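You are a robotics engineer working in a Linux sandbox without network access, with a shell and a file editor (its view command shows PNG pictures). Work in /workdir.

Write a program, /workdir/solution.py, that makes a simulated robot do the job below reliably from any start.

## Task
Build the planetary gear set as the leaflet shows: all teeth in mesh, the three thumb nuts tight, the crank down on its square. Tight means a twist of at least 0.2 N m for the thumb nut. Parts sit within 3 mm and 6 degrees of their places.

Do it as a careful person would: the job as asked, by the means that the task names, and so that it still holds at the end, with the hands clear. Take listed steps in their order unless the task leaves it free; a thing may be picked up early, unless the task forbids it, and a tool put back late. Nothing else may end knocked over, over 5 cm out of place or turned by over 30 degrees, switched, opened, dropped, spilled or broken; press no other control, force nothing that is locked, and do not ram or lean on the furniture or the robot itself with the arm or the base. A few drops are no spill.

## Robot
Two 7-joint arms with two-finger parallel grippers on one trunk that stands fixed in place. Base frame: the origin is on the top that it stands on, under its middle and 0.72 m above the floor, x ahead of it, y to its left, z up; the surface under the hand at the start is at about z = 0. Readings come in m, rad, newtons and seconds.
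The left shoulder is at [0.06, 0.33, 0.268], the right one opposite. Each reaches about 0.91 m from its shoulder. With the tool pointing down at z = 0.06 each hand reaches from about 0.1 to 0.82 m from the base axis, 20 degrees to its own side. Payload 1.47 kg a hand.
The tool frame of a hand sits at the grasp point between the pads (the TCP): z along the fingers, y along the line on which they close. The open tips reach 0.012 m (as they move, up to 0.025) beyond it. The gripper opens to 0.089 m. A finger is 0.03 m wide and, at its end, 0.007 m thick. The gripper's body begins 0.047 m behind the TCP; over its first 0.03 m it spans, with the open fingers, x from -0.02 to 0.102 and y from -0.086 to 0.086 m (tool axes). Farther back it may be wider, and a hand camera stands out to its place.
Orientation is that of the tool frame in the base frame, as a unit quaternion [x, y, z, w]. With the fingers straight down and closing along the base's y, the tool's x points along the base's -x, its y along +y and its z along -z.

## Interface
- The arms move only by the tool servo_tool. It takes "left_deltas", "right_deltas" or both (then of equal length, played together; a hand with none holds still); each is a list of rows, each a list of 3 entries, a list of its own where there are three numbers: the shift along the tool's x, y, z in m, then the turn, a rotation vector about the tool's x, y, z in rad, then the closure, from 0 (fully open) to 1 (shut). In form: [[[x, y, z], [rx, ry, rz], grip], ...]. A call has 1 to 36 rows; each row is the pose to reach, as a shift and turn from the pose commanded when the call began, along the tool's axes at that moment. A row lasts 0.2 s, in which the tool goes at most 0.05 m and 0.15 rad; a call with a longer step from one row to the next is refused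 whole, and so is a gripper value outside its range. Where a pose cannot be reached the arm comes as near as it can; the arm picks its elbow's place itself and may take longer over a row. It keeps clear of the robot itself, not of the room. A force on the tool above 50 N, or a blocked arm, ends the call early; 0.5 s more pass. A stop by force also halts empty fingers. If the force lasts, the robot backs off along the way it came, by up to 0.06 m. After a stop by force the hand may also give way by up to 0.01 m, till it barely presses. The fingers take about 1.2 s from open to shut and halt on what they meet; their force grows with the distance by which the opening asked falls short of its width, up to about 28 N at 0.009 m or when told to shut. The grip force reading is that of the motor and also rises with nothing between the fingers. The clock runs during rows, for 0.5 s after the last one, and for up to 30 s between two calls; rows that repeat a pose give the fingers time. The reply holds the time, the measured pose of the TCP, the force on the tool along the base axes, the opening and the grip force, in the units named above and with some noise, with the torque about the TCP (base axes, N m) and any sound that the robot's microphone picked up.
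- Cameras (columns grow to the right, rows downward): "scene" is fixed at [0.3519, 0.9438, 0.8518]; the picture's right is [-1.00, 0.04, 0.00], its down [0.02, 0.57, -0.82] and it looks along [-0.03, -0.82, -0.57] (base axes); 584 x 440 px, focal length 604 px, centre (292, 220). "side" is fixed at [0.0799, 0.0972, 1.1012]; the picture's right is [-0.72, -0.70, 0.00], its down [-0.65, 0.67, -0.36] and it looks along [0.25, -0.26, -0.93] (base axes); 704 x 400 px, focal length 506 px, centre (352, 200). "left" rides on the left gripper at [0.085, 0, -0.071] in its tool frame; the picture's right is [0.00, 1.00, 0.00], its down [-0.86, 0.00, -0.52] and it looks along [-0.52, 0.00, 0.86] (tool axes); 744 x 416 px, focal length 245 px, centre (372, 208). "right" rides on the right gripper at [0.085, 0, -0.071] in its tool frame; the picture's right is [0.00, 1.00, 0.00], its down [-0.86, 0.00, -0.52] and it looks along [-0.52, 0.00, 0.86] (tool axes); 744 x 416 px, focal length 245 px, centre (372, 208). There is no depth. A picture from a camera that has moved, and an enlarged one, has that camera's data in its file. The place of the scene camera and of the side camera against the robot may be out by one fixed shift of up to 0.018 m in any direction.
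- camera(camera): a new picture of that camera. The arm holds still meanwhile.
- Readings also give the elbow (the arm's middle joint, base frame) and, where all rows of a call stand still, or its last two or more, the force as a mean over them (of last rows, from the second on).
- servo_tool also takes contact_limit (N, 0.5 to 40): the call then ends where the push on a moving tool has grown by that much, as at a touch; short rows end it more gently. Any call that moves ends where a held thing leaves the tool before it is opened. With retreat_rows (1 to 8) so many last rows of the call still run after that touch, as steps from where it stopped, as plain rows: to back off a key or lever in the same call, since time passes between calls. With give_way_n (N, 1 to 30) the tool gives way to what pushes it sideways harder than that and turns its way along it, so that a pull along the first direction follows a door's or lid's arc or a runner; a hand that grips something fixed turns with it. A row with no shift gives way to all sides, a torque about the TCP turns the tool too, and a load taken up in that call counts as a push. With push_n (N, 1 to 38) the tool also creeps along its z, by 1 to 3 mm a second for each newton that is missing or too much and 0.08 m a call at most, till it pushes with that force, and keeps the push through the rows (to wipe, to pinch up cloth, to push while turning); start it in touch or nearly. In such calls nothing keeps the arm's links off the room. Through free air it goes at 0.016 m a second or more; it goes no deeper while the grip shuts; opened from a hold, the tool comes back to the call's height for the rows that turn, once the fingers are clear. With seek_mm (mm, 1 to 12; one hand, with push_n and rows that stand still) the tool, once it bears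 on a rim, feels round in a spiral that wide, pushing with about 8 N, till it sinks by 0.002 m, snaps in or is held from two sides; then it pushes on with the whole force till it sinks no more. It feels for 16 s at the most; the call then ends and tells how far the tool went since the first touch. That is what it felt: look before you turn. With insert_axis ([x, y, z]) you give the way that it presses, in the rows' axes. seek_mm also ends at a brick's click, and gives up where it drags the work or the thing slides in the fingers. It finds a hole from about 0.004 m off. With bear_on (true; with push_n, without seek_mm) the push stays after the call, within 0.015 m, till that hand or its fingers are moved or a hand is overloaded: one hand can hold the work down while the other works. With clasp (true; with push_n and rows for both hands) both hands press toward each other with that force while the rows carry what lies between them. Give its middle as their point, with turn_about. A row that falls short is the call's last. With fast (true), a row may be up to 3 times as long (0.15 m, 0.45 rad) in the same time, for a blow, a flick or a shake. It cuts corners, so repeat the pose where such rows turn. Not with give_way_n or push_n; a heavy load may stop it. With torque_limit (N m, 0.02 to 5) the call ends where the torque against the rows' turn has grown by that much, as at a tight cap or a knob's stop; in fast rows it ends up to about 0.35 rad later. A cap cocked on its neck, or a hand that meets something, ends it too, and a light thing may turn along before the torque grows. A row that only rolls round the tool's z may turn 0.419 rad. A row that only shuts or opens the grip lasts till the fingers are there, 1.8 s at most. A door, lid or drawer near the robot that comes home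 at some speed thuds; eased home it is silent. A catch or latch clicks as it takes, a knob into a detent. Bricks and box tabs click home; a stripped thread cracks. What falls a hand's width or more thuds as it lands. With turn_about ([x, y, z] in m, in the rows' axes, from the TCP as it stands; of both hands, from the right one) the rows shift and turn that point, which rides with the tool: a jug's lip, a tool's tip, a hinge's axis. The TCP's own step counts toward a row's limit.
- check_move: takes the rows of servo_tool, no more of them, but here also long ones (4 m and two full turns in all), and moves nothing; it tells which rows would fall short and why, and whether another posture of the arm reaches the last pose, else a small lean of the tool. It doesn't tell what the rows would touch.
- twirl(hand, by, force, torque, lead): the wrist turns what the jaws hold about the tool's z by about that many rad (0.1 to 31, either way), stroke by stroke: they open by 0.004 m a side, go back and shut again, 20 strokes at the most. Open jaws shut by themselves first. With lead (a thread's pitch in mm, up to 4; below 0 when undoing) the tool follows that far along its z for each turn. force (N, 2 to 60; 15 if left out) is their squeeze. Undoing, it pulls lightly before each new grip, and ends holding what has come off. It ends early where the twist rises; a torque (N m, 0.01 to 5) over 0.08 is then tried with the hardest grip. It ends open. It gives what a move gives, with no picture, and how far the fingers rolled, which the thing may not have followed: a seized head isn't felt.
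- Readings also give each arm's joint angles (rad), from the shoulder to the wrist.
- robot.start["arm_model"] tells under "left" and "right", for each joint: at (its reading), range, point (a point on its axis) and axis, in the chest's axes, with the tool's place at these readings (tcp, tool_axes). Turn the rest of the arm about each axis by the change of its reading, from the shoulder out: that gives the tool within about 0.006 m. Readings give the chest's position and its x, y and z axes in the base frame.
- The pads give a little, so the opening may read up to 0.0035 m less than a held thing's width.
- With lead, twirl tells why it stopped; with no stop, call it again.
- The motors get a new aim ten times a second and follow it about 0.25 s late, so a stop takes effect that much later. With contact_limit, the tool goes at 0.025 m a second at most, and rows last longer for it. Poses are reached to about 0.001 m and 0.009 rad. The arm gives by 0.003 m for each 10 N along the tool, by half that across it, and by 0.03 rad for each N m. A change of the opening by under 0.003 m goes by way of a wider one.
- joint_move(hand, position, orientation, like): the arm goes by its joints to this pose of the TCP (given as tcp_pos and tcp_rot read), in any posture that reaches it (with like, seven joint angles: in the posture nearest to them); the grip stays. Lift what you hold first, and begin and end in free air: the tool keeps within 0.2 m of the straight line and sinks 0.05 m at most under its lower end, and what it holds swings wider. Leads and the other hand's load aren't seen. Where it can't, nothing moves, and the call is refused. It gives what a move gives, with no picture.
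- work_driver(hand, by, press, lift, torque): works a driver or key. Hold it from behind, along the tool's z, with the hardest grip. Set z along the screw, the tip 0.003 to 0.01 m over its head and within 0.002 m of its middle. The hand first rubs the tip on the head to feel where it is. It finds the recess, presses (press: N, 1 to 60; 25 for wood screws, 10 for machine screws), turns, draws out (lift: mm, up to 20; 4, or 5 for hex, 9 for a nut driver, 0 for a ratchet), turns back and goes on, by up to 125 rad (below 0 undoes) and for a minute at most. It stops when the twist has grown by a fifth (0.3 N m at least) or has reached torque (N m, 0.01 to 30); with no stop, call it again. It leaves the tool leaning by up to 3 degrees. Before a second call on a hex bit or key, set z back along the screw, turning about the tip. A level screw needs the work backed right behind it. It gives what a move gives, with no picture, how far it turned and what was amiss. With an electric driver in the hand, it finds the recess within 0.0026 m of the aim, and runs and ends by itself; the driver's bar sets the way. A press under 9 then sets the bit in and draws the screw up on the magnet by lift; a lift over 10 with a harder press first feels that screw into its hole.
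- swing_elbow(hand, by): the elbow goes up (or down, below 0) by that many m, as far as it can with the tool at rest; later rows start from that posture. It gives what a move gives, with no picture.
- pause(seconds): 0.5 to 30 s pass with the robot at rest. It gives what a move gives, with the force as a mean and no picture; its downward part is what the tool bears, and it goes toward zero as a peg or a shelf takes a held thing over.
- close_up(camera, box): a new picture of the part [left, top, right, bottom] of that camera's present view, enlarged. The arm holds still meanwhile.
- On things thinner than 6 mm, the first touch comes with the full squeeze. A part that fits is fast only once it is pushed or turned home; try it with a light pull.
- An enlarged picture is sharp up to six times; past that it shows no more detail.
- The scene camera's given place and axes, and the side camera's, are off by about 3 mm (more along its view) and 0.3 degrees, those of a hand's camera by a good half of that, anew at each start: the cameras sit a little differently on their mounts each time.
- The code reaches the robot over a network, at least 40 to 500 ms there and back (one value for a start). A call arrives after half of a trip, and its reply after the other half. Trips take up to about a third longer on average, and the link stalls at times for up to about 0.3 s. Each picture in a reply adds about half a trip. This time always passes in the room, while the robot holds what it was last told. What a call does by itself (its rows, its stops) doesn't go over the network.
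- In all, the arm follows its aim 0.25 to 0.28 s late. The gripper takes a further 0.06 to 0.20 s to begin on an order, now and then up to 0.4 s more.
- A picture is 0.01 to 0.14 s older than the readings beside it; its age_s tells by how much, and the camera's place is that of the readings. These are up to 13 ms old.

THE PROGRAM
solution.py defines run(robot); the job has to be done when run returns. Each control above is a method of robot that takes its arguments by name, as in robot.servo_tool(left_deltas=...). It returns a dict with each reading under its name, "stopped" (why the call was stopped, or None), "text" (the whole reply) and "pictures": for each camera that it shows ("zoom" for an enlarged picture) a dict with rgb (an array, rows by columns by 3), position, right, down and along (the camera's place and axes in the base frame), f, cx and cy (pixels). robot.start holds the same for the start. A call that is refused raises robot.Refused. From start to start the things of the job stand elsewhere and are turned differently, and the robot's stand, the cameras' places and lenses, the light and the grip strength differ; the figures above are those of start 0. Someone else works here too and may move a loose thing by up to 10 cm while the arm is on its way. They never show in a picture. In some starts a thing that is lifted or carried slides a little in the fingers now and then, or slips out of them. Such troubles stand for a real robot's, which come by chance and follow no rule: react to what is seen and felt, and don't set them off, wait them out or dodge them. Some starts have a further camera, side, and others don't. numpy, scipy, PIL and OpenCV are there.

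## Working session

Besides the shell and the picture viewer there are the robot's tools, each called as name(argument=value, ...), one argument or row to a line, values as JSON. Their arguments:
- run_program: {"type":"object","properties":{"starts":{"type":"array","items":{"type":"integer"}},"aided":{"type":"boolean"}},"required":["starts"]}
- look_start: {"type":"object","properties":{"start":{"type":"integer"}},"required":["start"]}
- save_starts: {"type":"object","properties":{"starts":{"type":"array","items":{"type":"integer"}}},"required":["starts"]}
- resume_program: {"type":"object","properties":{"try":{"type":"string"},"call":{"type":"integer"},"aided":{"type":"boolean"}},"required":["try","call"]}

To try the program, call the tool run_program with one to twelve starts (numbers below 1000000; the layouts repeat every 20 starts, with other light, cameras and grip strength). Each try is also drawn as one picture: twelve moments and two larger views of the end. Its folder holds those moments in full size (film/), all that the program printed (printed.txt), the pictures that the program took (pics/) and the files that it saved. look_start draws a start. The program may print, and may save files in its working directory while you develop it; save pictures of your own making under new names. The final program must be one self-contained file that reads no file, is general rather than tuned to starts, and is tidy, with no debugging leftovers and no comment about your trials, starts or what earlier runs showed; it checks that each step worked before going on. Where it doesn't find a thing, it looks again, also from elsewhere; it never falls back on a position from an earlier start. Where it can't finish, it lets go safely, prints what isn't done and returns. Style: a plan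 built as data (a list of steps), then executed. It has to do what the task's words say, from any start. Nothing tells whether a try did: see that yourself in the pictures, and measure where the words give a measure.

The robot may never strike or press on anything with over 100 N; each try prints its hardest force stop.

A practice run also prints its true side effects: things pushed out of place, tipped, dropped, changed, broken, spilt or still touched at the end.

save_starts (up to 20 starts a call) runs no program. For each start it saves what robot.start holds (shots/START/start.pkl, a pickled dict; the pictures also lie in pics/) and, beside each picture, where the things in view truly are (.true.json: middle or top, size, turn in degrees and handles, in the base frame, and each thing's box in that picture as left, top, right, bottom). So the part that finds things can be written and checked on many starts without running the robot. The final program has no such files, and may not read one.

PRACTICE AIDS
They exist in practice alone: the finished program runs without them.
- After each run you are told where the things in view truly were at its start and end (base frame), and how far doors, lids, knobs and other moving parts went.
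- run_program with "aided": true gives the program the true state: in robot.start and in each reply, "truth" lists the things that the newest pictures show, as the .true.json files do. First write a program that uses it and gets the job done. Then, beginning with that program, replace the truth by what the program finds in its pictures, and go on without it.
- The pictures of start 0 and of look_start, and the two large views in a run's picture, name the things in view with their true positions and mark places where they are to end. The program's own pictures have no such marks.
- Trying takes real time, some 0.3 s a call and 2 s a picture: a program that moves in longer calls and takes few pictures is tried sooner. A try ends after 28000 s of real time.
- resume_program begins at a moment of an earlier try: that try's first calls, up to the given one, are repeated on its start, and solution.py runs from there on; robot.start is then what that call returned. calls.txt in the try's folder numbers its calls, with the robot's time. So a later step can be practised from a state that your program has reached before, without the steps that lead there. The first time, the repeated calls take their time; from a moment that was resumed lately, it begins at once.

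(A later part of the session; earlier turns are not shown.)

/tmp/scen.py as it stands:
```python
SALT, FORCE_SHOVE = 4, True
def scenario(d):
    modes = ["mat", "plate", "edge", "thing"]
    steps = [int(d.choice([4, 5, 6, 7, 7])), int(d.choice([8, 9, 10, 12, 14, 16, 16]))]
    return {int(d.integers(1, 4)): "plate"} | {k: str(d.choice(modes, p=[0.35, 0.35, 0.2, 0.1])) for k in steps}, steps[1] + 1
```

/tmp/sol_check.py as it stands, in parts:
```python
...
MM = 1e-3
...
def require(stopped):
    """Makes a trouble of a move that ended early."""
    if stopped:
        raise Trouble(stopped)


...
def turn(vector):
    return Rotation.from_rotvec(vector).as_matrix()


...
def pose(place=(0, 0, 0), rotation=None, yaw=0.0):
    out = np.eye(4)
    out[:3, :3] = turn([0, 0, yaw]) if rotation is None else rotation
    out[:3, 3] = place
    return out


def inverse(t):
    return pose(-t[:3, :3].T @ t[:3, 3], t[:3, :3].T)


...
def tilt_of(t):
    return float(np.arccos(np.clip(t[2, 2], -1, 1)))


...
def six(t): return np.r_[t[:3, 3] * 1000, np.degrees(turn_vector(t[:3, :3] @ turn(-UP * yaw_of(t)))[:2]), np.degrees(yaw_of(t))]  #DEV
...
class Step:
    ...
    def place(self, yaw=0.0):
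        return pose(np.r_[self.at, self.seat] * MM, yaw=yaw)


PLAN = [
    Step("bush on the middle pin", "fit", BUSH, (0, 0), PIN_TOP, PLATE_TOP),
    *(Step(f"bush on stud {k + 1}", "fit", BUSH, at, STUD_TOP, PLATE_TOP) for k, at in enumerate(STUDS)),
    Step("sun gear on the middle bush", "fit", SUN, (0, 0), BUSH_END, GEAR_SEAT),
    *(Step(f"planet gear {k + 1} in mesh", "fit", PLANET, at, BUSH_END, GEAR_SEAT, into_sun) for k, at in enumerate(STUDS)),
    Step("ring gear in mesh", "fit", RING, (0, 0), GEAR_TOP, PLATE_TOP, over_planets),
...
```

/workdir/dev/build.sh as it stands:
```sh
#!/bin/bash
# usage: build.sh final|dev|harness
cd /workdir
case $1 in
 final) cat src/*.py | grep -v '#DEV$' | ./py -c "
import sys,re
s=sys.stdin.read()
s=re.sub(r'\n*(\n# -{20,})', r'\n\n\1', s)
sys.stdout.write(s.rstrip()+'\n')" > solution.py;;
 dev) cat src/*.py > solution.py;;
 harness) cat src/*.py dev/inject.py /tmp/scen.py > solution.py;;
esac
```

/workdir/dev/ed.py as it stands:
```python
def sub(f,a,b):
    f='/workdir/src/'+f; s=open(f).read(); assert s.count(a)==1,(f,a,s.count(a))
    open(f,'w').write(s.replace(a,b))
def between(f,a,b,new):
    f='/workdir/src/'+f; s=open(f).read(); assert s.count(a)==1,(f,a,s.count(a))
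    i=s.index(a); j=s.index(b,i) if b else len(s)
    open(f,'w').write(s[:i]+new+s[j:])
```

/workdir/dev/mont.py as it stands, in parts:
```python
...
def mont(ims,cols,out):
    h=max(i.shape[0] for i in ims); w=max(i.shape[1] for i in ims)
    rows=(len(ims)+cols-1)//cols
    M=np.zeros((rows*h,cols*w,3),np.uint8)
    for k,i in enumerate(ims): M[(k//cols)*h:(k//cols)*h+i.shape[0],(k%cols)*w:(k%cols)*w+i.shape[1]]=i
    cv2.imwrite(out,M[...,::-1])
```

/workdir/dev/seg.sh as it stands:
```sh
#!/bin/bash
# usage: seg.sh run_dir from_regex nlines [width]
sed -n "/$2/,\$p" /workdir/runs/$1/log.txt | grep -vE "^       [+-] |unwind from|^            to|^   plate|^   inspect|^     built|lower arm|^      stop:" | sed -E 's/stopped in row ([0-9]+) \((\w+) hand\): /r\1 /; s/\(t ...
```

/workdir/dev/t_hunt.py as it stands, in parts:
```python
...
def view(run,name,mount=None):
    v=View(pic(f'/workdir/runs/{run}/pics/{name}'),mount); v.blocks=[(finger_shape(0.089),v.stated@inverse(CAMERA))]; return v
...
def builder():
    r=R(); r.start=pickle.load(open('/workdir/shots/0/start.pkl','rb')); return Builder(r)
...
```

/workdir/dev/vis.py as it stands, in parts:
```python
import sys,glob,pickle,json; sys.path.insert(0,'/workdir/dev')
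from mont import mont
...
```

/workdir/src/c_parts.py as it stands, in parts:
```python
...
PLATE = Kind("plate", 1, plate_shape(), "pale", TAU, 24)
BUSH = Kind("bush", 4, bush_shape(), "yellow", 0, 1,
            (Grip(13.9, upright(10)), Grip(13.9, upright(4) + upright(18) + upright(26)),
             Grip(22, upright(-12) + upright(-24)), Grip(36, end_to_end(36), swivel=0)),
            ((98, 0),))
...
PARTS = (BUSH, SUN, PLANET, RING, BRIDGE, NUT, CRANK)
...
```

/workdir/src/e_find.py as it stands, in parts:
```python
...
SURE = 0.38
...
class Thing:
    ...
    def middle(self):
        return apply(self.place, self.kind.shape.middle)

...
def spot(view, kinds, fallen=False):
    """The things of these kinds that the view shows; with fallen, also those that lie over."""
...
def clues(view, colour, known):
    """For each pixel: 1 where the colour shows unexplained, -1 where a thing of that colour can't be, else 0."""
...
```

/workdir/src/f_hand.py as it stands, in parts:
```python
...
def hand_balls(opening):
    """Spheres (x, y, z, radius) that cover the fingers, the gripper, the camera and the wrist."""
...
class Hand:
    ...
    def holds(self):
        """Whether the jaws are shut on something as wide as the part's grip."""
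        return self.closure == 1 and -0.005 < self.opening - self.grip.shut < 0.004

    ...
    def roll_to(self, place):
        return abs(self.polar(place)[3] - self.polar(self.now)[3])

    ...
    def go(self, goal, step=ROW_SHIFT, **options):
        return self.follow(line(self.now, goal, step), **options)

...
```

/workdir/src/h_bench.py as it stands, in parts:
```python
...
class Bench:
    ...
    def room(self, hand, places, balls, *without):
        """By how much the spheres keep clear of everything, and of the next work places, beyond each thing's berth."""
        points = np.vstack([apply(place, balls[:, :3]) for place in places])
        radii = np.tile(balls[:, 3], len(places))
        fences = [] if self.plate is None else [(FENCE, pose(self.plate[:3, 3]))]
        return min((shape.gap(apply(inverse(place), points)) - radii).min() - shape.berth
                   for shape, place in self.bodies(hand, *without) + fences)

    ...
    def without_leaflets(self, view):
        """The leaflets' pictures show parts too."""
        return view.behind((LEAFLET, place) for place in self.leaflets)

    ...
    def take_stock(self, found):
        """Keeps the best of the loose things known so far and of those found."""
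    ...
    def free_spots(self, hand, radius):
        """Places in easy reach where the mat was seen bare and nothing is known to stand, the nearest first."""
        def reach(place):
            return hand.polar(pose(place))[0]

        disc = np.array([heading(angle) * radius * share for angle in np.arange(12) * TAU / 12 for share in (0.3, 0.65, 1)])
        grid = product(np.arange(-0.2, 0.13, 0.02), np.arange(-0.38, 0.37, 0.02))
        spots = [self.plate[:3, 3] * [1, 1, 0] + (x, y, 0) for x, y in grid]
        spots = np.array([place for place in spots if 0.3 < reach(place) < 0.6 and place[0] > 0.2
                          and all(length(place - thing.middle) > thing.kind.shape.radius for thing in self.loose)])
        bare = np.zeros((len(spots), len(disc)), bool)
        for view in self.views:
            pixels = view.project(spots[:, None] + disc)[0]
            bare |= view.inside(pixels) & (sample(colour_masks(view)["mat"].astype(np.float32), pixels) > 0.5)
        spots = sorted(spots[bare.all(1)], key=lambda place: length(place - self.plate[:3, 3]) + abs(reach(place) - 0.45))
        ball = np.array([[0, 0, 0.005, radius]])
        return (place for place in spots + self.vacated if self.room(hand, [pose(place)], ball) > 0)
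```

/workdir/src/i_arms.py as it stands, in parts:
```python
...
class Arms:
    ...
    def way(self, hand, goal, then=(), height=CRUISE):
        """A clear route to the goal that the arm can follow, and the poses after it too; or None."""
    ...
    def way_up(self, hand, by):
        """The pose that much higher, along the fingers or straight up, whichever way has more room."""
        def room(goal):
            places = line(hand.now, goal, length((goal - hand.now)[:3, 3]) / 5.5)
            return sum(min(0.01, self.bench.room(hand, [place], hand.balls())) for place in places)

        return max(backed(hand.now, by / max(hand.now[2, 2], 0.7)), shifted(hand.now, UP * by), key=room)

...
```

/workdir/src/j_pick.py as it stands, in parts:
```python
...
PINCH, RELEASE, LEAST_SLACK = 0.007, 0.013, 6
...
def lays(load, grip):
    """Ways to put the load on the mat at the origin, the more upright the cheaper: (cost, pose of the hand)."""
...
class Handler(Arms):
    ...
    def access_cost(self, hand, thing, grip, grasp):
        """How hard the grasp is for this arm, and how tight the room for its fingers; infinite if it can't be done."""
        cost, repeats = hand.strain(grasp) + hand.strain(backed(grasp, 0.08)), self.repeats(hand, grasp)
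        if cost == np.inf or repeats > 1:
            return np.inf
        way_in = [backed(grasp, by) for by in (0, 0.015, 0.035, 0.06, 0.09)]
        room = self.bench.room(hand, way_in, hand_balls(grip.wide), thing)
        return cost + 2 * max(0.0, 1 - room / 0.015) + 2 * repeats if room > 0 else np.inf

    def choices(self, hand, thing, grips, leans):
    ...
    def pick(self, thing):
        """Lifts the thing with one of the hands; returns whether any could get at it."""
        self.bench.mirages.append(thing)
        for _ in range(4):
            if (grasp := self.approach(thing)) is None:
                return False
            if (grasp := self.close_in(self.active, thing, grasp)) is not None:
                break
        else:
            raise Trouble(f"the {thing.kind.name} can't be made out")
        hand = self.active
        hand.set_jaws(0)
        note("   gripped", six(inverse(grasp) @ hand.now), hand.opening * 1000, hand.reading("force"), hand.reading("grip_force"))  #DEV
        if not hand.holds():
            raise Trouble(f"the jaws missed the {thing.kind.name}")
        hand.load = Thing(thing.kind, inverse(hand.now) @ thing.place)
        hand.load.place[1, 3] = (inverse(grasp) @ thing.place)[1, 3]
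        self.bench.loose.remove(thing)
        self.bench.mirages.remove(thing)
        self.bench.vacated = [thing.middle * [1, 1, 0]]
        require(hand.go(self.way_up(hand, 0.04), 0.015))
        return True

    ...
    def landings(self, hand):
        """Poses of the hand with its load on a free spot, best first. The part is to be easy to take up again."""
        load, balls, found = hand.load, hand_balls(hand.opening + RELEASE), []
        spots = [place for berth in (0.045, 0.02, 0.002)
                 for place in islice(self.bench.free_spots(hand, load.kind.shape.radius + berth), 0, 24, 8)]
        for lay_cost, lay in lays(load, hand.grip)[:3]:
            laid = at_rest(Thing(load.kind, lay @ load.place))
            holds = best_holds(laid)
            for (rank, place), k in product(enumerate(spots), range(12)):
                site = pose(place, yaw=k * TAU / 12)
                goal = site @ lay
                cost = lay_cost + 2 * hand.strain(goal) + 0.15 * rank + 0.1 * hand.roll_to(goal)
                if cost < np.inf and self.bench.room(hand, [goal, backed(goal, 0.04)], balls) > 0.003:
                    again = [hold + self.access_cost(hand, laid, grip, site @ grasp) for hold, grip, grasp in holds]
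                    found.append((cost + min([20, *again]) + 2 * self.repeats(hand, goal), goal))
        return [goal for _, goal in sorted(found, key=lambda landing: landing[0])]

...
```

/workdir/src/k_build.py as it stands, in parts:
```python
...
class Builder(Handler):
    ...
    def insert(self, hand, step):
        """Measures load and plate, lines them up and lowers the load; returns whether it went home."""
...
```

```bash
cd /workdir && grep -E "^calibrate" runs/023_start14/log.txt | cut -c1-200; cat > dev/t_land3.py <<'EOF'
from t_hunt import *
run='023_start14'; b=builder(); be=b.bench
be.plate=pose([0.3568,0.0104,0]); be.leaflets=[pose([0.5208,0.0103,0]),pose([0.4797,0.638,0])]
be.built=[Thing(s.kind,s.place()) for s in PLAN[:1]]
be.views=[view(run,n) for n in '316_right 319_right 322_right 329_left 332_left'.split()]
found=[t for v in be.views for t in be.spot(b.active,v,PARTS)]
be.take_stock(list(filter(be.on_the_mat,found))); be.loose=[t for t in be.loose if t.merit>SURE]
print([(t.kind.name,(t.middle[:2]*1000).round().tolist()) for t in be.loose])
def p6(v): 
    v=np.array(v,float); return pose(v[:3]/1000, turn(np.radians([v[3],v[4],0]))@turn([0,0,np.radians(v[5])]))
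th=Thing(BUSH,p6([225.8,86.,11.5,84.7,-49.1,-120.1])); g=p6([211.0,58.6,31.4,29.7,-17.1,60.])
for hand in b.hands.values():
    hand.grip=BUSH.grips[1]; hand.load=Thing(BUSH,inverse(g)@th.place); hand.reply=dict(hand.reply); hand.reply[hand.name+'_opening']=0.0127
    be.vacated=[th.middle*[1,1,0]]
    print([(round(c,2),round(np.degrees(tilt_of(l)))) for c,l in lays(hand.load,hand.grip)][:12])
    for berth in (0.045,0.02,0.002):
        s=list(be.free_spots(hand,BUSH.shape.radius+berth)); print(berth,len(s),[(x[:2]*1000).round().tolist() for x in s[:24:8]])
    t=time.time(); L=b.landings(hand); print(hand.name,len(L),time.time()-t,[six(l).round() for l in L[:3]])
EOF
cd dev && ../py t_land3.py
```

```text
calibrate left [ 1.5   0.38  1.04 -2.35  3.34  1.56 -1.26 -1.6   2.71] 0.759 1849
[('bush', [215.0, 202.0]), ('bush', [121.0, 192.0]), ('sun gear', [338.0, -163.0]), ('planet gear', [81.0, -176.0]), ('planet gear', [255.0, -248.0]), ('planet gear', [252.0, -139.0]), ('ring gear', [408.0, 269.0]), ('bridge', [453.0, -173.0]), ('thumb nut', [180.0, -94.0]), ('thumb nut', [191.0, 312.0]), ('thumb nut', [122.0, 109.0]), ('crank', [542.0, -283.0])]
[(np.float64(1.3), 63), (np.float64(1.59), 60), (np.float64(1.88), 57), (np.float64(2.19), 54), (np.float64(2.49), 52), (np.float64(2.81), 49), (np.float64(7.2), 34), (np.float64(7.54), 32), (np.float64(7.67), 37), (np.float64(7.89), 29), (np.float64(8.13), 40), (np.float64(8.24), 26)]
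0.045 0 []
0.02 9 [[217.0, -50.0], [217.0, 71.0]]
0.002 51 [[237.0, -70.0], [217.0, -70.0], [437.0, 150.0]]
left 4 0.6239309310913086 [array([206., -49.,  30., -52., -30., 120.]), array([206., -49.,  32., -50., -29., 120.]), array([218., -47.,  32., -57.,   0.,  90.])]
[(np.float64(1.3), 63), (np.float64(1.59), 60), (np.float64(1.88), 57), (np.float64(2.19), 54), (np.float64(2.49), 52), (np.float64(2.81), 49), (np.float64(7.2), 34), (np.float64(7.54), 32), (np.float64(7.67), 37), (np.float64(7.89), 29), (np.float64(8.13), 40), (np.float64(8.24), 26)]
0.045 14 [[397.0, -290.0], [377.0, -330.0]]
0.02 46 [[217.0, 90.0], [277.0, 150.0], [417.0, -270.0]]
0.002 110 [[237.0, 90.0], [237.0, 110.0], [357.0, -110.0]]
right 12 0.890239953994751 [array([ 264.,  131.,   30.,   52.,  -30., -120.]), array([ 265.,  131.,   32.,   50.,  -29., -120.]), array([ 204.,   71.,   30.,   52.,  -30., -120.])]
```

```bash
cd /workdir && dev/seg.sh 023_start8 "STEP thumb nut on stud 3" 14 420; echo; dev/seg.sh 023_start13 "STEP thumb nut 3 tight" 8 260; sed -n '/STEP thumb nut 3 tight/,/STEP crank/p' runs/023_start13/log.txt | grep -E "inspect|stop:" | cut -c1-260; echo;  dev/seg.sh 023_start17 "STEP thumb nut on stud 3" 40 420 | grep -B3 -A2 "fell short" | head -12
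```

```text
STEP thumb nut on stud 3 1415.2
 approach right [139.1 184.4 38.9 19.3 -5.1 -105.] 1.7 25 18 [0]
 seen [139.5 191.0 -0. 0. 0. 0.] 0.8 [(([140., 191., 0., 0.]), (0.48))]
 close [139.8 190.7 -0. 0. 0. 0.] [0.2 -0.2 -0.] 0.8 137
 gripped [-0.6 0.3 0.2 -0.3 0.2 0.0] 26.2 [0.0, -0.1, 0.7] 27.8
 fell short [125.9 287.6 54.4 14.2 -5.2 -42.6] [0.773, 0.131, 0.637, 2.379, -0.321, 0.321, 0.3] clock: 1435.4
left_tcp_pos: [0.1891, 0.7849, 0.3]
left_tcp_rot: [0.989, 0.145, 0.001, 0.0]
left_force: [0.2, 0.4, 0.1]
left_wrist_torque: [-0.01, 0.03, -0.0]
left_opening: 0.0892
left_grip_force: 0.1
left_joint angles: [-0.407, 0.0, -0.888, 1.599, 0.002, 1.543, -1.0]
left_elbow: [0.0739, 0.378

STEP thumb nut 3 tight 1390.4
 twirl None 19.0 [-0.1 -0.4 -0.1 0.2 0.1 0.] 38.6
 twirl None 15.7 [-0.0 -0.0 1.0 -0.5 -0.0 -0.] 39.3
 twirl it turns too hard, or the strokes slip, at about 0.3 N m 2.4 [-0.5 0.0 1.0 -0.4 0.4 -0.] 39.0
TROUBLE the thumb nut did not come tight on its seat 1549.2 [381.9 -81.1 127.6 -0.2 0.6 -22.6] 39.0
 twirl the twist at the wrist rose to the torque asked for 2.4 [0.3 0.4 -0.3 -0.1 0.2 0.] 38.5
STEP crank down on the square 1598.4
 approach right [555.4 -380.3 33.2 0. 0. 43.4] 1.1 26.8 18 [0]
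      stop: it turns too hard, or the strokes slip, at about 0.30 N m [382.   -81.2   88.3   -0.22   0.63 -22.6 ] [0.3, 0.4, -0.7] 0.039
      stop: the twist at the wrist rose to the torque asked for [382.5  -80.9   86.9   -0.29   0.15  35.28] [-0.3, -0.1, 0.4] 0.038
   inspect thumb nut [-0.42 -0.02  0.42 -0.06] 0.802 164

 gripped [-0.8 0.5 0.0 -0.0 0.2 0.2] 25.7 [-0.2, 0.1, 1.0] 27.7
 in hand [1.6 -0.2 -2.5] [-0.0 -2.9 -0.7] 0.8 213
 set down [240.7 -90.0 13.1 -77.9 46.6 -172.7] [236.4 -97.2 30.8 22.3 -12.7 59.9] 0.5 25.7
 fell short [-0.3 -0.3 32.3 0.1 0.0 -0.0] [0.625, 0.681, 0.801, 1.894, -0.787, 1.279, -0.2] clock: 2198.0
left_tcp_pos: [0.2347, -0.0997, 0.0]
left_tcp_rot: [-0.49, 0.843, 0.113, 0.1]
--
left_grip_force: 0.2
left_joint angles: [0.625, 0.681, 0.801, 1.894, -0.787, 1.279, -0.2]
left_elbow: [0.2102, 0.
TROUBLE the arm fell short 2198.0 [234.7 -99.7 38. 22.4 -12.6 60.3] 37.9
 fell short [35.4 -0.2 73.4 0. 0. 0.] [0.976, 0.475, 0.386, 1.916, -0.504, 1.189, -0.4] clock: 2202.2
```

```bash
cd /workdir && grep -n "" runs/023_start17/calls.txt | awk -F: '$0 ~ /21(9[0-9])\.|220[0-9]\.|221[0-9]\./' | cut -c1-260 | head -14; echo; dev/seg.sh 023_start17 "TROUBLE the arm fell short" 40 220 | grep -vE "^(left|right)_" | head -20; echo;  dev/seg.sh 023_start8 "STEP thumb nut on stud 3" 44 220 | grep -vE "^(left|right)_" | tail -n +6 | head -14; awk '$1>1425 && $1<1460' runs/023_start8/elbow.txt
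```

```text
917:917 2194.6 s servo_tool
918:918 2196.1 s servo_tool
919:919 2198.0 s servo_tool
920:920 2199.4 s servo_tool
921:921 2202.2 s servo_tool
922:922 2202.6 s check_move
923:923 2202.9 s check_move
924:924 2203.2 s check_move
925:925 2203.8 s check_move
926:926 2208.4 s servo_tool
927:927 2209.5 s joint_move
928:928 2210.0 s check_move
929:929 2215.0 s servo_tool
930:930 2215.4 s check_move

TROUBLE the arm fell short 2198.0 [234.7 -99.7 38. 22.4 -12.6 60.3] 37.9
 fell short [35.4 -0.2 73.4 0. 0. 0.] [0.976, 0.475, 0.386, 1.916, -0.504, 1.189, -0.4] clock: 2202.2
 check: 16 left hand would fall short: row 1, 2 (row 1: the arm would m ... (row 1: the arm would meet the other arm; short by 0.0 m and 0.0 rad; another posture of the arm reaches the last pose)
 check: 19 left hand would fall short: row 1, 2 (row 1: the arm would m ... (row 1: the arm would meet the other arm; short by 0.0 m and 0.0 rad; another posture of the arm reaches the last pose)
 check: 19 left hand would fall short: row 1, 2 (row 1: the arm would m ... (row 1: the arm would meet the other arm; short by 0.0 m and 0.0 rad; another posture of the arm reaches the last pose)
 stock []
 TRUTH gear bridge [417. -140. 54.] 0 -90.0
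 TRUTH thumb nut [243. -83. 13.] 90 152.0
 approach left [245.7 -83.2 35.2 0. 0. 120.] 0.3 25 18 [0]
 seen [237.4 -91.5 12.4 -77.8 45.1 59.8] 0.6 [(([238., -92., -78., 45.]), (0.36))]
 approach left [253.9 -63.2 30.9 -17.3 10.0 -120.1] 3.9 25 18 [0]
 seen [238.1 -92.5 12.4 -78.9 43.2 61.3] 0.7 [(([238., -93., -79., 43.]), (0.38))]
 close [238.5 -91.8 12.4 -78.9 43.2 61.2] [0.3 0.7 -0.9] 0.7 186
 gripped [-0.2 0.3 -0.1 -0.0 0.2 0.] 25.4 [0.0, 0.7, 0.2] 27.8
 in hand [0.2 0.6 -0.4] [0.2 0.2 2.1] 0.7 134
 set down [465.8 19.7 1.7 1.2 7. -29.3] [454.1 28.5 37.1 -31.6 -54.8 150.3] 0.4 25.4
 approach left [467.1 19.5 35.2 0. 0. 150.] 0.3 25 18 [0]
 seen [466.1 21.5 0. 0. 0. 0.] 0.8 [(([466., 22., 0., 0.]), (0.45))]
 close [466. 21.6 0. 0. 0. 0.] [-0.1 0.0 0.0] 0.8 188
 gripped [0.2 0.4 0.5 0. 0. -0.1] 25.3 [-1.4, 0.6, -0.2] 27.9

 fell short [125.9 287.6 54.4 14.2 -5.2 -42.6] [0.773, 0.131, 0.637, 2.379, -0.321, 0.321, 0.3] clock: 1435.4
TROUBLE the arm fell short 1435.4 [134. 171.5 122.7 19.4 -4.9 -104.8] 26.2
 fell short [0.1 0.2 29.1 0.0 -0.1 0.] [0.775, 0.131, 0.635, 2.379, -0.323, 0.319, 0.3] clock: 1436.3
 check: 14 right hand would fall short: row 1 (row 1: the arm would mee ... (row 1: the arm would meet the other arm; short by 0.0 m and 0.0 rad; another posture of the arm reaches the last pose)
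 check: 15 right hand would fall short: row 1 (row 1: the arm would mee ... (row 1: the arm would meet the other arm; short by 0.0 m and 0.0 rad; another posture of the arm reaches the last pose)
 check: 15 right hand would fall short: row 1 (row 1: the arm would mee ... (row 1: the arm would meet the other arm; short by 0.0 m and 0.0 rad; another posture of the arm reaches the last pose)
 in hand [-0.5 -0.3 -0.2] [0.1 0.0 0.1] 0.8 123
 set down [248.6 70.4 0.0 -0.5 -0.3 -14.9] [245.8 65. 39.4 17.2 -9.9 -119.7] -0.0 26.2
 approach right [248.5 70.5 35.2 0. 0. -120.] 0.3 25 18 [0]
 seen [248.9 69.9 0. 0. 0. 0.] 0.9 [(([249., 70., 0., 0.]), (0.51))]
 close [248.7 69.8 0. 0. 0. 0.] [-0.1 -0.0 0.0] 0.6 187
 gripped [-1.3 -0.0 -0.3 0.0 0.1 -0.] 26.4 [-0.4, -0.4, 0.5] 28.0
 in hand [0.2 -0.5 -0.4] [0.0 0.9 -0.3] 0.8 142
 down [-0.4 0.2 0.5] [-0.1, -0.7, -0.3] [-0.04, 0.04, -0.0] 26.4
1426.8 right 0.048 19.8 0.067 0.426 0.1183 -0.2119 0.5349 0.948 0.291 0.421 2.354 -0.639 0.213 0.625
1429.5 right 0.048 20.2 0.039 0.436 0.127 -0.1834 0.5222 1.047 0.391 0.297 2.297 -0.77 0.161 0.735
1430.3 right 0.051 20.2 0.039 0.434 0.1235 -0.1844 0.5216 1.052 0.386 0.29 2.302 -0.773 0.159 0.747
1431.2 right 0.040 20.3 0.039 0.435 0.1302 -0.1875 0.5198 1.03 0.391 0.311 2.3 -0.757 0.155 0.717
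1432.7 right 0.039 20.3 0.039 0.435 0.1284 -0.1872 0.5209 1.03 0.391 0.311 2.3 -0.757 0.155 0.717
1434.1 right 0.041 20.1 0.079 0.421 0.1135 -0.2237 0.5396 0.888 0.251 0.482 2.379 -0.571 0.22 0.565
1435.4 right 0.042 20.1 0.123 0.421 0.0957 -0.2516 0.5515 0.773 0.131 0.637 2.379 -0.321 0.321 0.368
1436.3 right 0.042 20.3 0.123 0.421 0.0978 -0.2515 0.5523 0.775 0.131 0.635 2.379 -0.323 0.319 0.37
1440.8 right 0.007 0.5 0.202 0.381 0.0318 -0.328 0.5649 0.183 -0.265 0.112 2.395 0.026 1.018 -0.023
1448.2 right 0.038 20.4 0.109 0.348 0.0606 -0.2942 0.5634 0.572 -0.084 0.586 2.656 0.031 0.202 0.087
1454.1 right 0.036 19.9 0.039 0.352 0.1286 -0.2487 0.5462 0.749 0.197 0.239 2.585 -0.887 0.03 0.81
1455.4 right 0.037 19.9 0.039 0.352 0.1286 -0.2487 0.5462 0.75 0.197 0.239 2.585 -0.888 0.03 0.812
1456.7 right 0.039 19.9 0.076 0.338 0.0867 -0.2829 0.5634 0.504 0.009 0.599 2.698 -0.251 0.094 0.298
```

```bash
cd /workdir && cat > /tmp/e1.py <<'EOF'
import sys; sys.path.insert(0,'/workdir/dev')
from ed import *
sub('f_hand.py', "self.opening - self.grip.shut < 0.004", "self.opening - self.grip.shut < 0.003")
sub('j_pick.py', """        return cost + 2 * max(0.0, 1 - room / 0.015) + 2 * repeats if room > 0 else np.inf
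""", """        if room <= 0 or self.bench.room(hand, [grasp], hand_balls(grip.shut), thing) < -MM:
            return np.inf
        return cost + 2 * max(0.0, 1 - room / 0.015) + 2 * repeats
""")
sub('j_pick.py', "require(hand.go(self.way_up(hand, 0.04), 0.015))", "require(hand.go(self.way_up(hand, 0.04), 5 * MM, contact_limit=15))")
between('j_pick.py', "        load, balls, found = hand.load, hand_balls(hand.opening + RELEASE), []", "            laid = at_rest", """        load, balls, found, spots = hand.load, hand_balls(hand.opening + RELEASE), [], []
        for berth in (0.045, 0.02, 0.002):
            free = self.bench.free_spots(hand, load.kind.shape.radius + berth)
            spots += free[:-1:1 + len(free) // 6] + free[-1:]
        ways = lays(load, hand.grip)
        for lay_cost, lay in ways[:5:2] + sorted(ways, key=lambda way: tilt_of(way[1]))[:1]:
""")
sub('j_pick.py', "0.15 * rank + 0.1 * hand.roll_to(goal)", "0.1 * rank + 0.1 * hand.roll_to(goal)")
sub('h_bench.py', "return (place for place in spots + self.vacated if self.room(hand, [pose(place)], ball) > 0)", "return [place for place in spots + self.vacated if self.room(hand, [pose(place)], ball) > 0]")
sub('h_bench.py', "if 0.3 < reach(place) < 0.6 and place[0] > 0.2", "if 0.26 < reach(place) < 0.68 and place[0] > 0.2")
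EOF
./py /tmp/e1.py; cd dev && ../py t_land3.py | cut -c1-260; cd ..; dev/seg.sh 023_start9 "STEP bridge" 30 170; sed -n '/STEP bridge/,$p' runs/023_start9/log.txt | grep -c located;  grep -E "^calibrate" runs/023_start9/log.txt
```

```text
[('bush', [215.0, 202.0]), ('bush', [121.0, 192.0]), ('sun gear', [338.0, -163.0]), ('planet gear', [81.0, -176.0]), ('planet gear', [255.0, -248.0]), ('planet gear', [252.0, -139.0]), ('ring gear', [408.0, 269.0]), ('bridge', [453.0, -173.0]), ('thumb nut', [
[(np.float64(1.3), 63), (np.float64(1.59), 60), (np.float64(1.88), 57), (np.float64(2.19), 54), (np.float64(2.49), 52), (np.float64(2.81), 49), (np.float64(7.2), 34), (np.float64(7.54), 32), (np.float64(7.67), 37), (np.float64(7.89), 29), (np.float64(8.13), 40
0.045 0 []
0.02 26 [[217.0, -50.0], [297.0, 150.0], [357.0, -250.0]]
0.002 94 [[237.0, -70.0], [217.0, -70.0], [437.0, 150.0]]
left 154 4.189511775970459 [array([297., 161.,  32., -29.,  50.,  30.]), array([207., -31.,  35., -45., -26., 120.]), array([296., 160.,  35., -26.,  45.,  30.])]
[(np.float64(1.3), 63), (np.float64(1.59), 60), (np.float64(1.88), 57), (np.float64(2.19), 54), (np.float64(2.49), 52), (np.float64(2.81), 49), (np.float64(7.2), 34), (np.float64(7.54), 32), (np.float64(7.67), 37), (np.float64(7.89), 29), (np.float64(8.13), 40
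0.045 22 [[397.0, -290.0], [437.0, -370.0], [377.0, -370.0]]
0.02 62 [[217.0, 90.0], [277.0, 150.0], [417.0, -270.0]]
0.002 151 [[237.0, 90.0], [237.0, 110.0], [357.0, -110.0]]
right 268 6.6891233921051025 [array([ 285.,  151.,   32.,   50.,  -29., -120.]), array([ 285.,  152.,   35.,   45.,  -26., -120.]), array([ 265.,  231.,   32.,   50.,  -29., -120.])]
STEP bridge on the studs 1909.9
 approach right [471.8 -124.0 31.4 0. 0. -153.4] 0.5 38 18 [0]
 seen [471.4 -124.3 0. 0. 0. 26.5] 0.7 [(([471., -124., 0., 0.]), (0.37))]
 close [471.3 -124.6 0. 0. 0. 26.5] [-0.1 -0.2 -0.0] 0.7 498
 gripped [0.1 0.1 1.1 0.1 0.4 0.1] 38.2 [-0.4, -0.4, 1.0] 27.2
DROPPED plate bridge [393.1 47.7] 0.0
TROUBLE dropped 1936.4 [390.8 49.2 132. 0.1 -0.1 -134.2] 0.3
 stock ['bridge']
 located bridge [398.3 15.6 40.3 -78.8 65.9 157.2] 102.7 0.2 1226 1.044
 guess bridge [124.7 -322.8 69.3 45.7 66.7 -176.3] 1.339
 guess bridge [382.6 37.1 60.8 61.3 86.4 19.3] 1.097
 located bridge [385.1 29.9 35.9 -83.2 -37.9 48.4] 91.4 0.2 774 1.056
 guess bridge [737.6 333.9 74.5 -1.8 38.8 105.6] 0.834
 stock ['bridge']
 located bridge [392.3 52.7 53.0 48.4 -68.3 -8.9] 83.8 0.2 1296 1.325
 guess bridge [381.0 37.3 60.1 60.8 91.2 23.9] 2.187
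 located bridge [390.9 32.0 46.7 -31.8 -50.5 -13.1] 59.6 0.2 1256 0.959
 guess bridge [8.1 336.9 36.6 47.3 -46.6 -74.7] 1.256
 guess bridge [-9.1 -342.5 44.1 -48.9 17.5 -64.8] 1.183
 TRUTH gear bridge [395. 35. 62.] 90 -40.0
TROUBLE no bridge was found 2209.7 [416.8 257.3 347.5 -0.3 0.1 168.8] 88.7
 stock ['bridge']
 located bridge [393.4 26.7 41.8 -70.8 -43.3 -46.3] 83.0 0.2 952 1.147
 guess bridge [120.7 -333.2 75.8 -74.5 -53.3 118.4] 1.474
 guess bridge [114.0 275.0 97.4 80.7 -36.7 -0.5] 0.875
 guess bridge [-67.9 392.2 77.2 56.3 24.5 -39.8] 0.687
 stock ['bridge']
 located bridge [391.4 52.9 57.0 53.2 -68.9 -45.3] 87.0 0.2 1345 1.309
 guess bridge [111.9 -321.2 57.2 48.0 79.4 -168.9] 2.898
 guess bridge [394.1 46.3 52.8 13.8 -82.0 -131.6] 2.052
30
calibrate left [ 0.19 -1.01 -1.58 -1.39 -0.2  -0.31  1.51  2.26 -1.08] 0.779 1824
calibrate right [ 0.87 -1.23 -2.43  1.07  2.12 -0.08 -0.19 -0.14  0.13] 0.817 1472
```

```bash
cd /workdir && awk '$2>1936 && $2<2120' runs/023_start9/calls.txt | grep -E "close_up|camera" | tr '\n' ';' | cut -c1-900; cat dev/t_loc.py | cut -c1-220; cat dev/mont.py | head -20
```

```text
1009 1947.0 s close_up;1012 1953.4 s close_up;1015 1960.0 s close_up;1018 1966.8 s camera;1021 1969.6 s camera;1024 1972.7 s camera;1031 1986.7 s camera;1034 1990.7 s camera;1037 2008.0 s close_up;1040 2012.3 s close_up;1043 2016.6 s close_up;1046 2041.5 s close_up;1049 2045.8 s close_up;1052 2050.1 s close_up;1062 2084.2 s camera;1065 2086.6 s camera;1068 2089.1 s camera;1071 2092.3 s camera;1074 2095.6 s camera;1077 2100.3 s camera;
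from t_hunt import *
import sys
CASES=[('017_start2','378 381 384',[-1.08,-0.08,-2.31,-0.49,-0.3,0.86],[356.34,10],[Thing(RING,pose([0.39983,0.21719,0],yaw=np.radians(7.3)),0.6)],5,PLANET,(324,250,40,0)),
('017_start9','391 394 397',[0.7,-1.22,-2.64,1.22,2.32,-2.0],[406.83,60.45],[],6,PLANET,(378,-315,39,29)),
('017_start9','417 421 424',[0.7,-1.22,-2.64,1.22,2.32,-2.0],[406.83,60.45],[],6,CRANK,(384,-304,26,29)),
('017_start10','160 163 166',[-2.02,0.36,0.96,-0.74,-0.26,0.79],[305.71,10.62],[],2,BUSH,(286,26,19,97)),
('017_start10','304 308 311',[-2.02,0.36,0.96,-0.74,-0.26,0.79],[305.71,10.62],[],3,BUSH,(291,28,19,97)),
('015_start116','086 089 093',[-0.33,0.05,0.,1.42,2.43,1.86],[405.6,-40.1],[],1,BUSH,None),
('015_start116','418 421 424',[-0.17,-0.18,2.26,0.87,-0.35,0.09],[405.6,-40.1],[],3,BUSH,None)]
for run,ids,M,P,loose,nb,kind,truth in CASES:
    b=builder(); be=b.bench; be.plate=pose([P[0]/1e3,P[1]/1e3,0]); be.leaflets=[pose([P[0]/1e3+0.165,P[1]/1e3,0])]; be.loose=list(loose)
    be.built=[Thing(s.kind,s.place()) for s in PLAN[:nb]]
    vs=[view(run,n+'_zoom',np.array(M)/1000) for n in ids.split()]; t=time.time()
    got=[]; be.take_stock=lambda f: got.extend(f)
    gs=be.hunt(b.active,vs,kind); t1=time.time()
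    be.locate(b.active,vs,kind)
    print(run,kind.name,truth,'guesses',[((g.middle*1000).round().tolist(),round(np.degrees(tilt_of(g.place))),round(float(g.merit),2)) for g in gs[:3]],'\n    ->',[((g.middle*1000).round(),round(np.degrees(tilt_of(g.pla
import pickle,sys,numpy as np,cv2
def mont(ims,cols,out):
    h=max(i.shape[0] for i in ims); w=max(i.shape[1] for i in ims)
    rows=(len(ims)+cols-1)//cols
    M=np.zeros((rows*h,cols*w,3),np.uint8)
    for k,i in enumerate(ims): M[(k//cols)*h:(k//cols)*h+i.shape[0],(k%cols)*w:(k%cols)*w+i.shape[1]]=i
    cv2.imwrite(out,M[...,::-1])
```

```bash
cd /workdir/dev && cat > t_br.py <<'EOF'
from t_hunt import *
from mont import mont
run='023_start9'; b=builder(); be=b.bench; be.plate=pose([0.4064,0.0604,0]); be.leaflets=[pose([0.575,0.05,0])]
be.built=[Thing(s.kind,s.place()) for s in PLAN[:9]]
M=np.array([0.87,-1.23,-2.43,1.07,2.12,-0.08])/1000
vs=[view(run,f'{n}_zoom',M) for n in (1009,1012,1015)]
plate=be.plate
known=[Thing(PLATE,plate),*(Thing(t.kind,plate@t.place) for t in be.built)]
ims=[v.rgb for v in vs]+[np.dstack([((clues(be.without_leaflets(v),'pale',known)+1)*127).astype(np.uint8)]*3) for v in vs]
mont([cv2.resize(i,(620,347)) for i in ims],3,'/tmp/br.png')
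EOF
../py t_br.py
```

```text
Traceback (most recent call last):
  File "/workdir/dev/t_br.py", line 6, in <module>
    vs=[view(run,f'{n}_zoom',M) for n in (1009,1012,1015)]
        ~~~~^^^^^^^^^^^^^^^^^^^
  File "/workdir/dev/t_hunt.py", line 7, in view
    v=View(pic(f'/workdir/runs/{run}/pics/{name}'),mount); v.blocks=[(finger_shape(0.089),v.stated@inverse(CAMERA))]; return v
           ~~~^^^^^^^^^^^^^^^^^^^^^^^^^^^^^^^^^^^^
  File "/workdir/dev/t_hunt.py", line 5, in pic
    d=json.load(open(path+'.json')); d['rgb']=cv2.imread(path+'.png')[...,::-1].copy(); return d
                ~~~~^^^^^^^^^^^^^^
FileNotFoundError: [Errno 2] No such file or directory: '/workdir/runs/023_start9/pics/1009_zoom.json'
```

View /tmp/br.png

```text
The path /tmp/br.png does not exist. Please provide a valid path.
```

```bash
cd /workdir && ls runs/023_start9/pics | grep png | sort -n | tail -12 | tr '\n' ' '; ls runs/023_start9/pics | wc -l; ls runs/022_start9/pics | grep png | sort -n | awk -F_ '$1>620 && $1<700' | tr '\n' ' '; df -h /workdir | tail -1
```

```text
1921_right.png 1924_right.png 1927_right.png 1930_right.png 1933_right.png 1936_zoom.png 1939_zoom.png 1942_zoom.png 1952_zoom.png 1955_zoom.png 1958_zoom.png 1966_right.png 864
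627_zoom.png 628_right.png 638_zoom.png 641_right.png 644_zoom.png 650_zoom.png 651_right.png 665_zoom.png 668_right.png 671_zoom.png 690_zoom.png 693_zoom.png 696_zoom.png 699_right.png /dev/vda        252G  5.4G   76G   7% /
```

```bash
cd /workdir && ls runs/023_start9/pics | grep png | sort -n | awk -F_ '$1>1020 && $1<1130' | tr '\n' ' '
```

```text
1021_zoom.png 1024_right.png 1027_zoom.png 1037_zoom.png 1038_right.png 1049_zoom.png 1052_right.png 1055_zoom.png 1072_zoom.png 1075_zoom.png 1079_zoom.png 1082_right.png 1085_right.png 1088_right.png 1095_left.png 1098_left.png 1101_zoom.png 1104_zoom.png 1107_zoom.png 1110_zoom.png 1113_zoom.png 1116_zoom.png 1127_right.png 
```

```bash
cd /workdir/dev && sed -i 's/(1009,1012,1015)/(1072,1075,1079)/' t_br.py && ../py t_br.py
```

```text
(no output)
```

View /tmp/br.png

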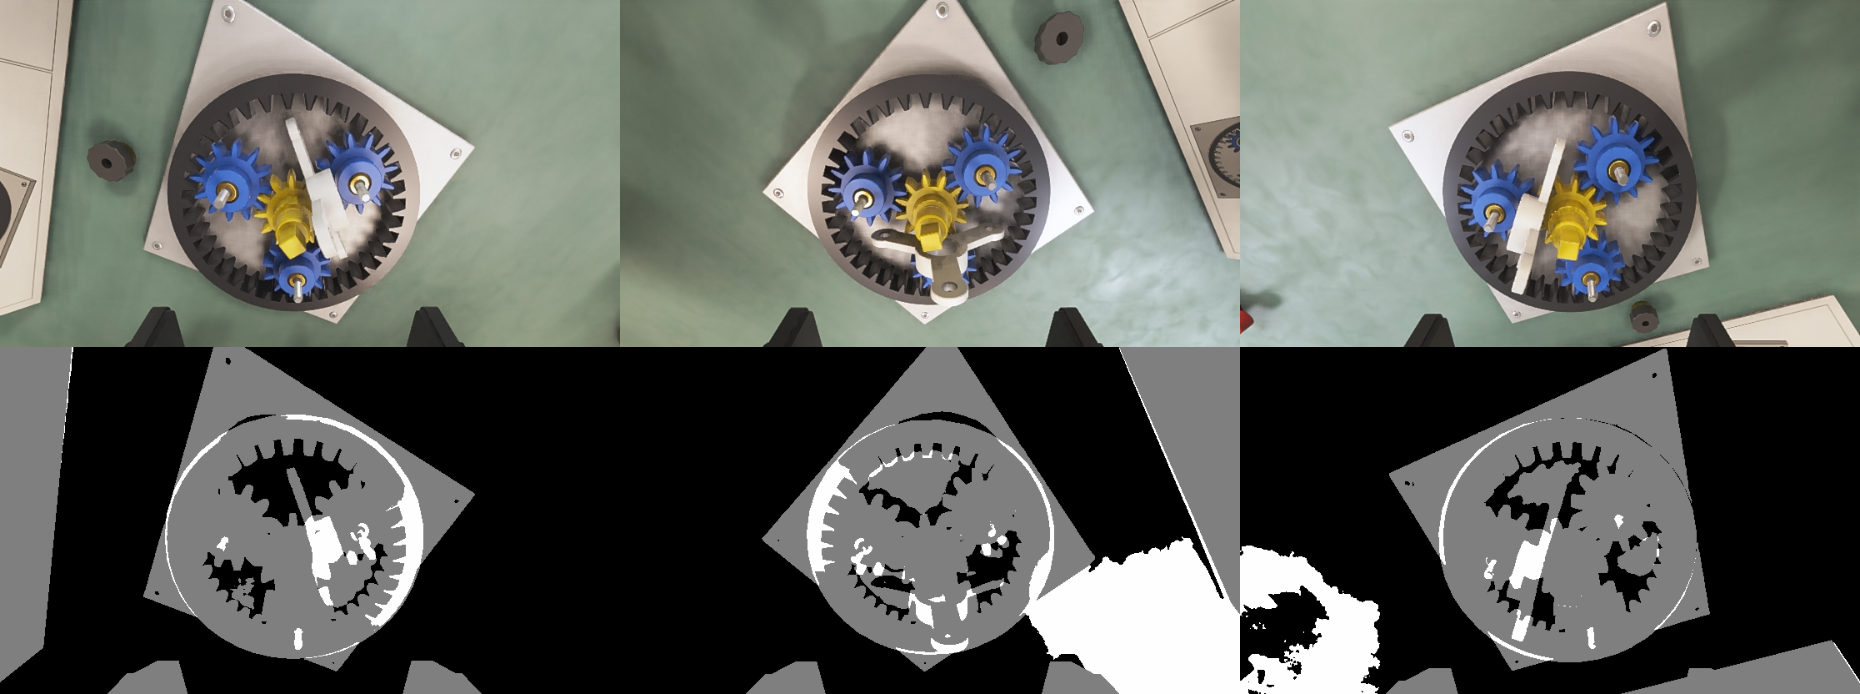

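```bash
cd /workdir && dev/build.sh dev && ./py -c "import solution; print('ok')" && cp -r src keep/src_024
```

```text
ok
```

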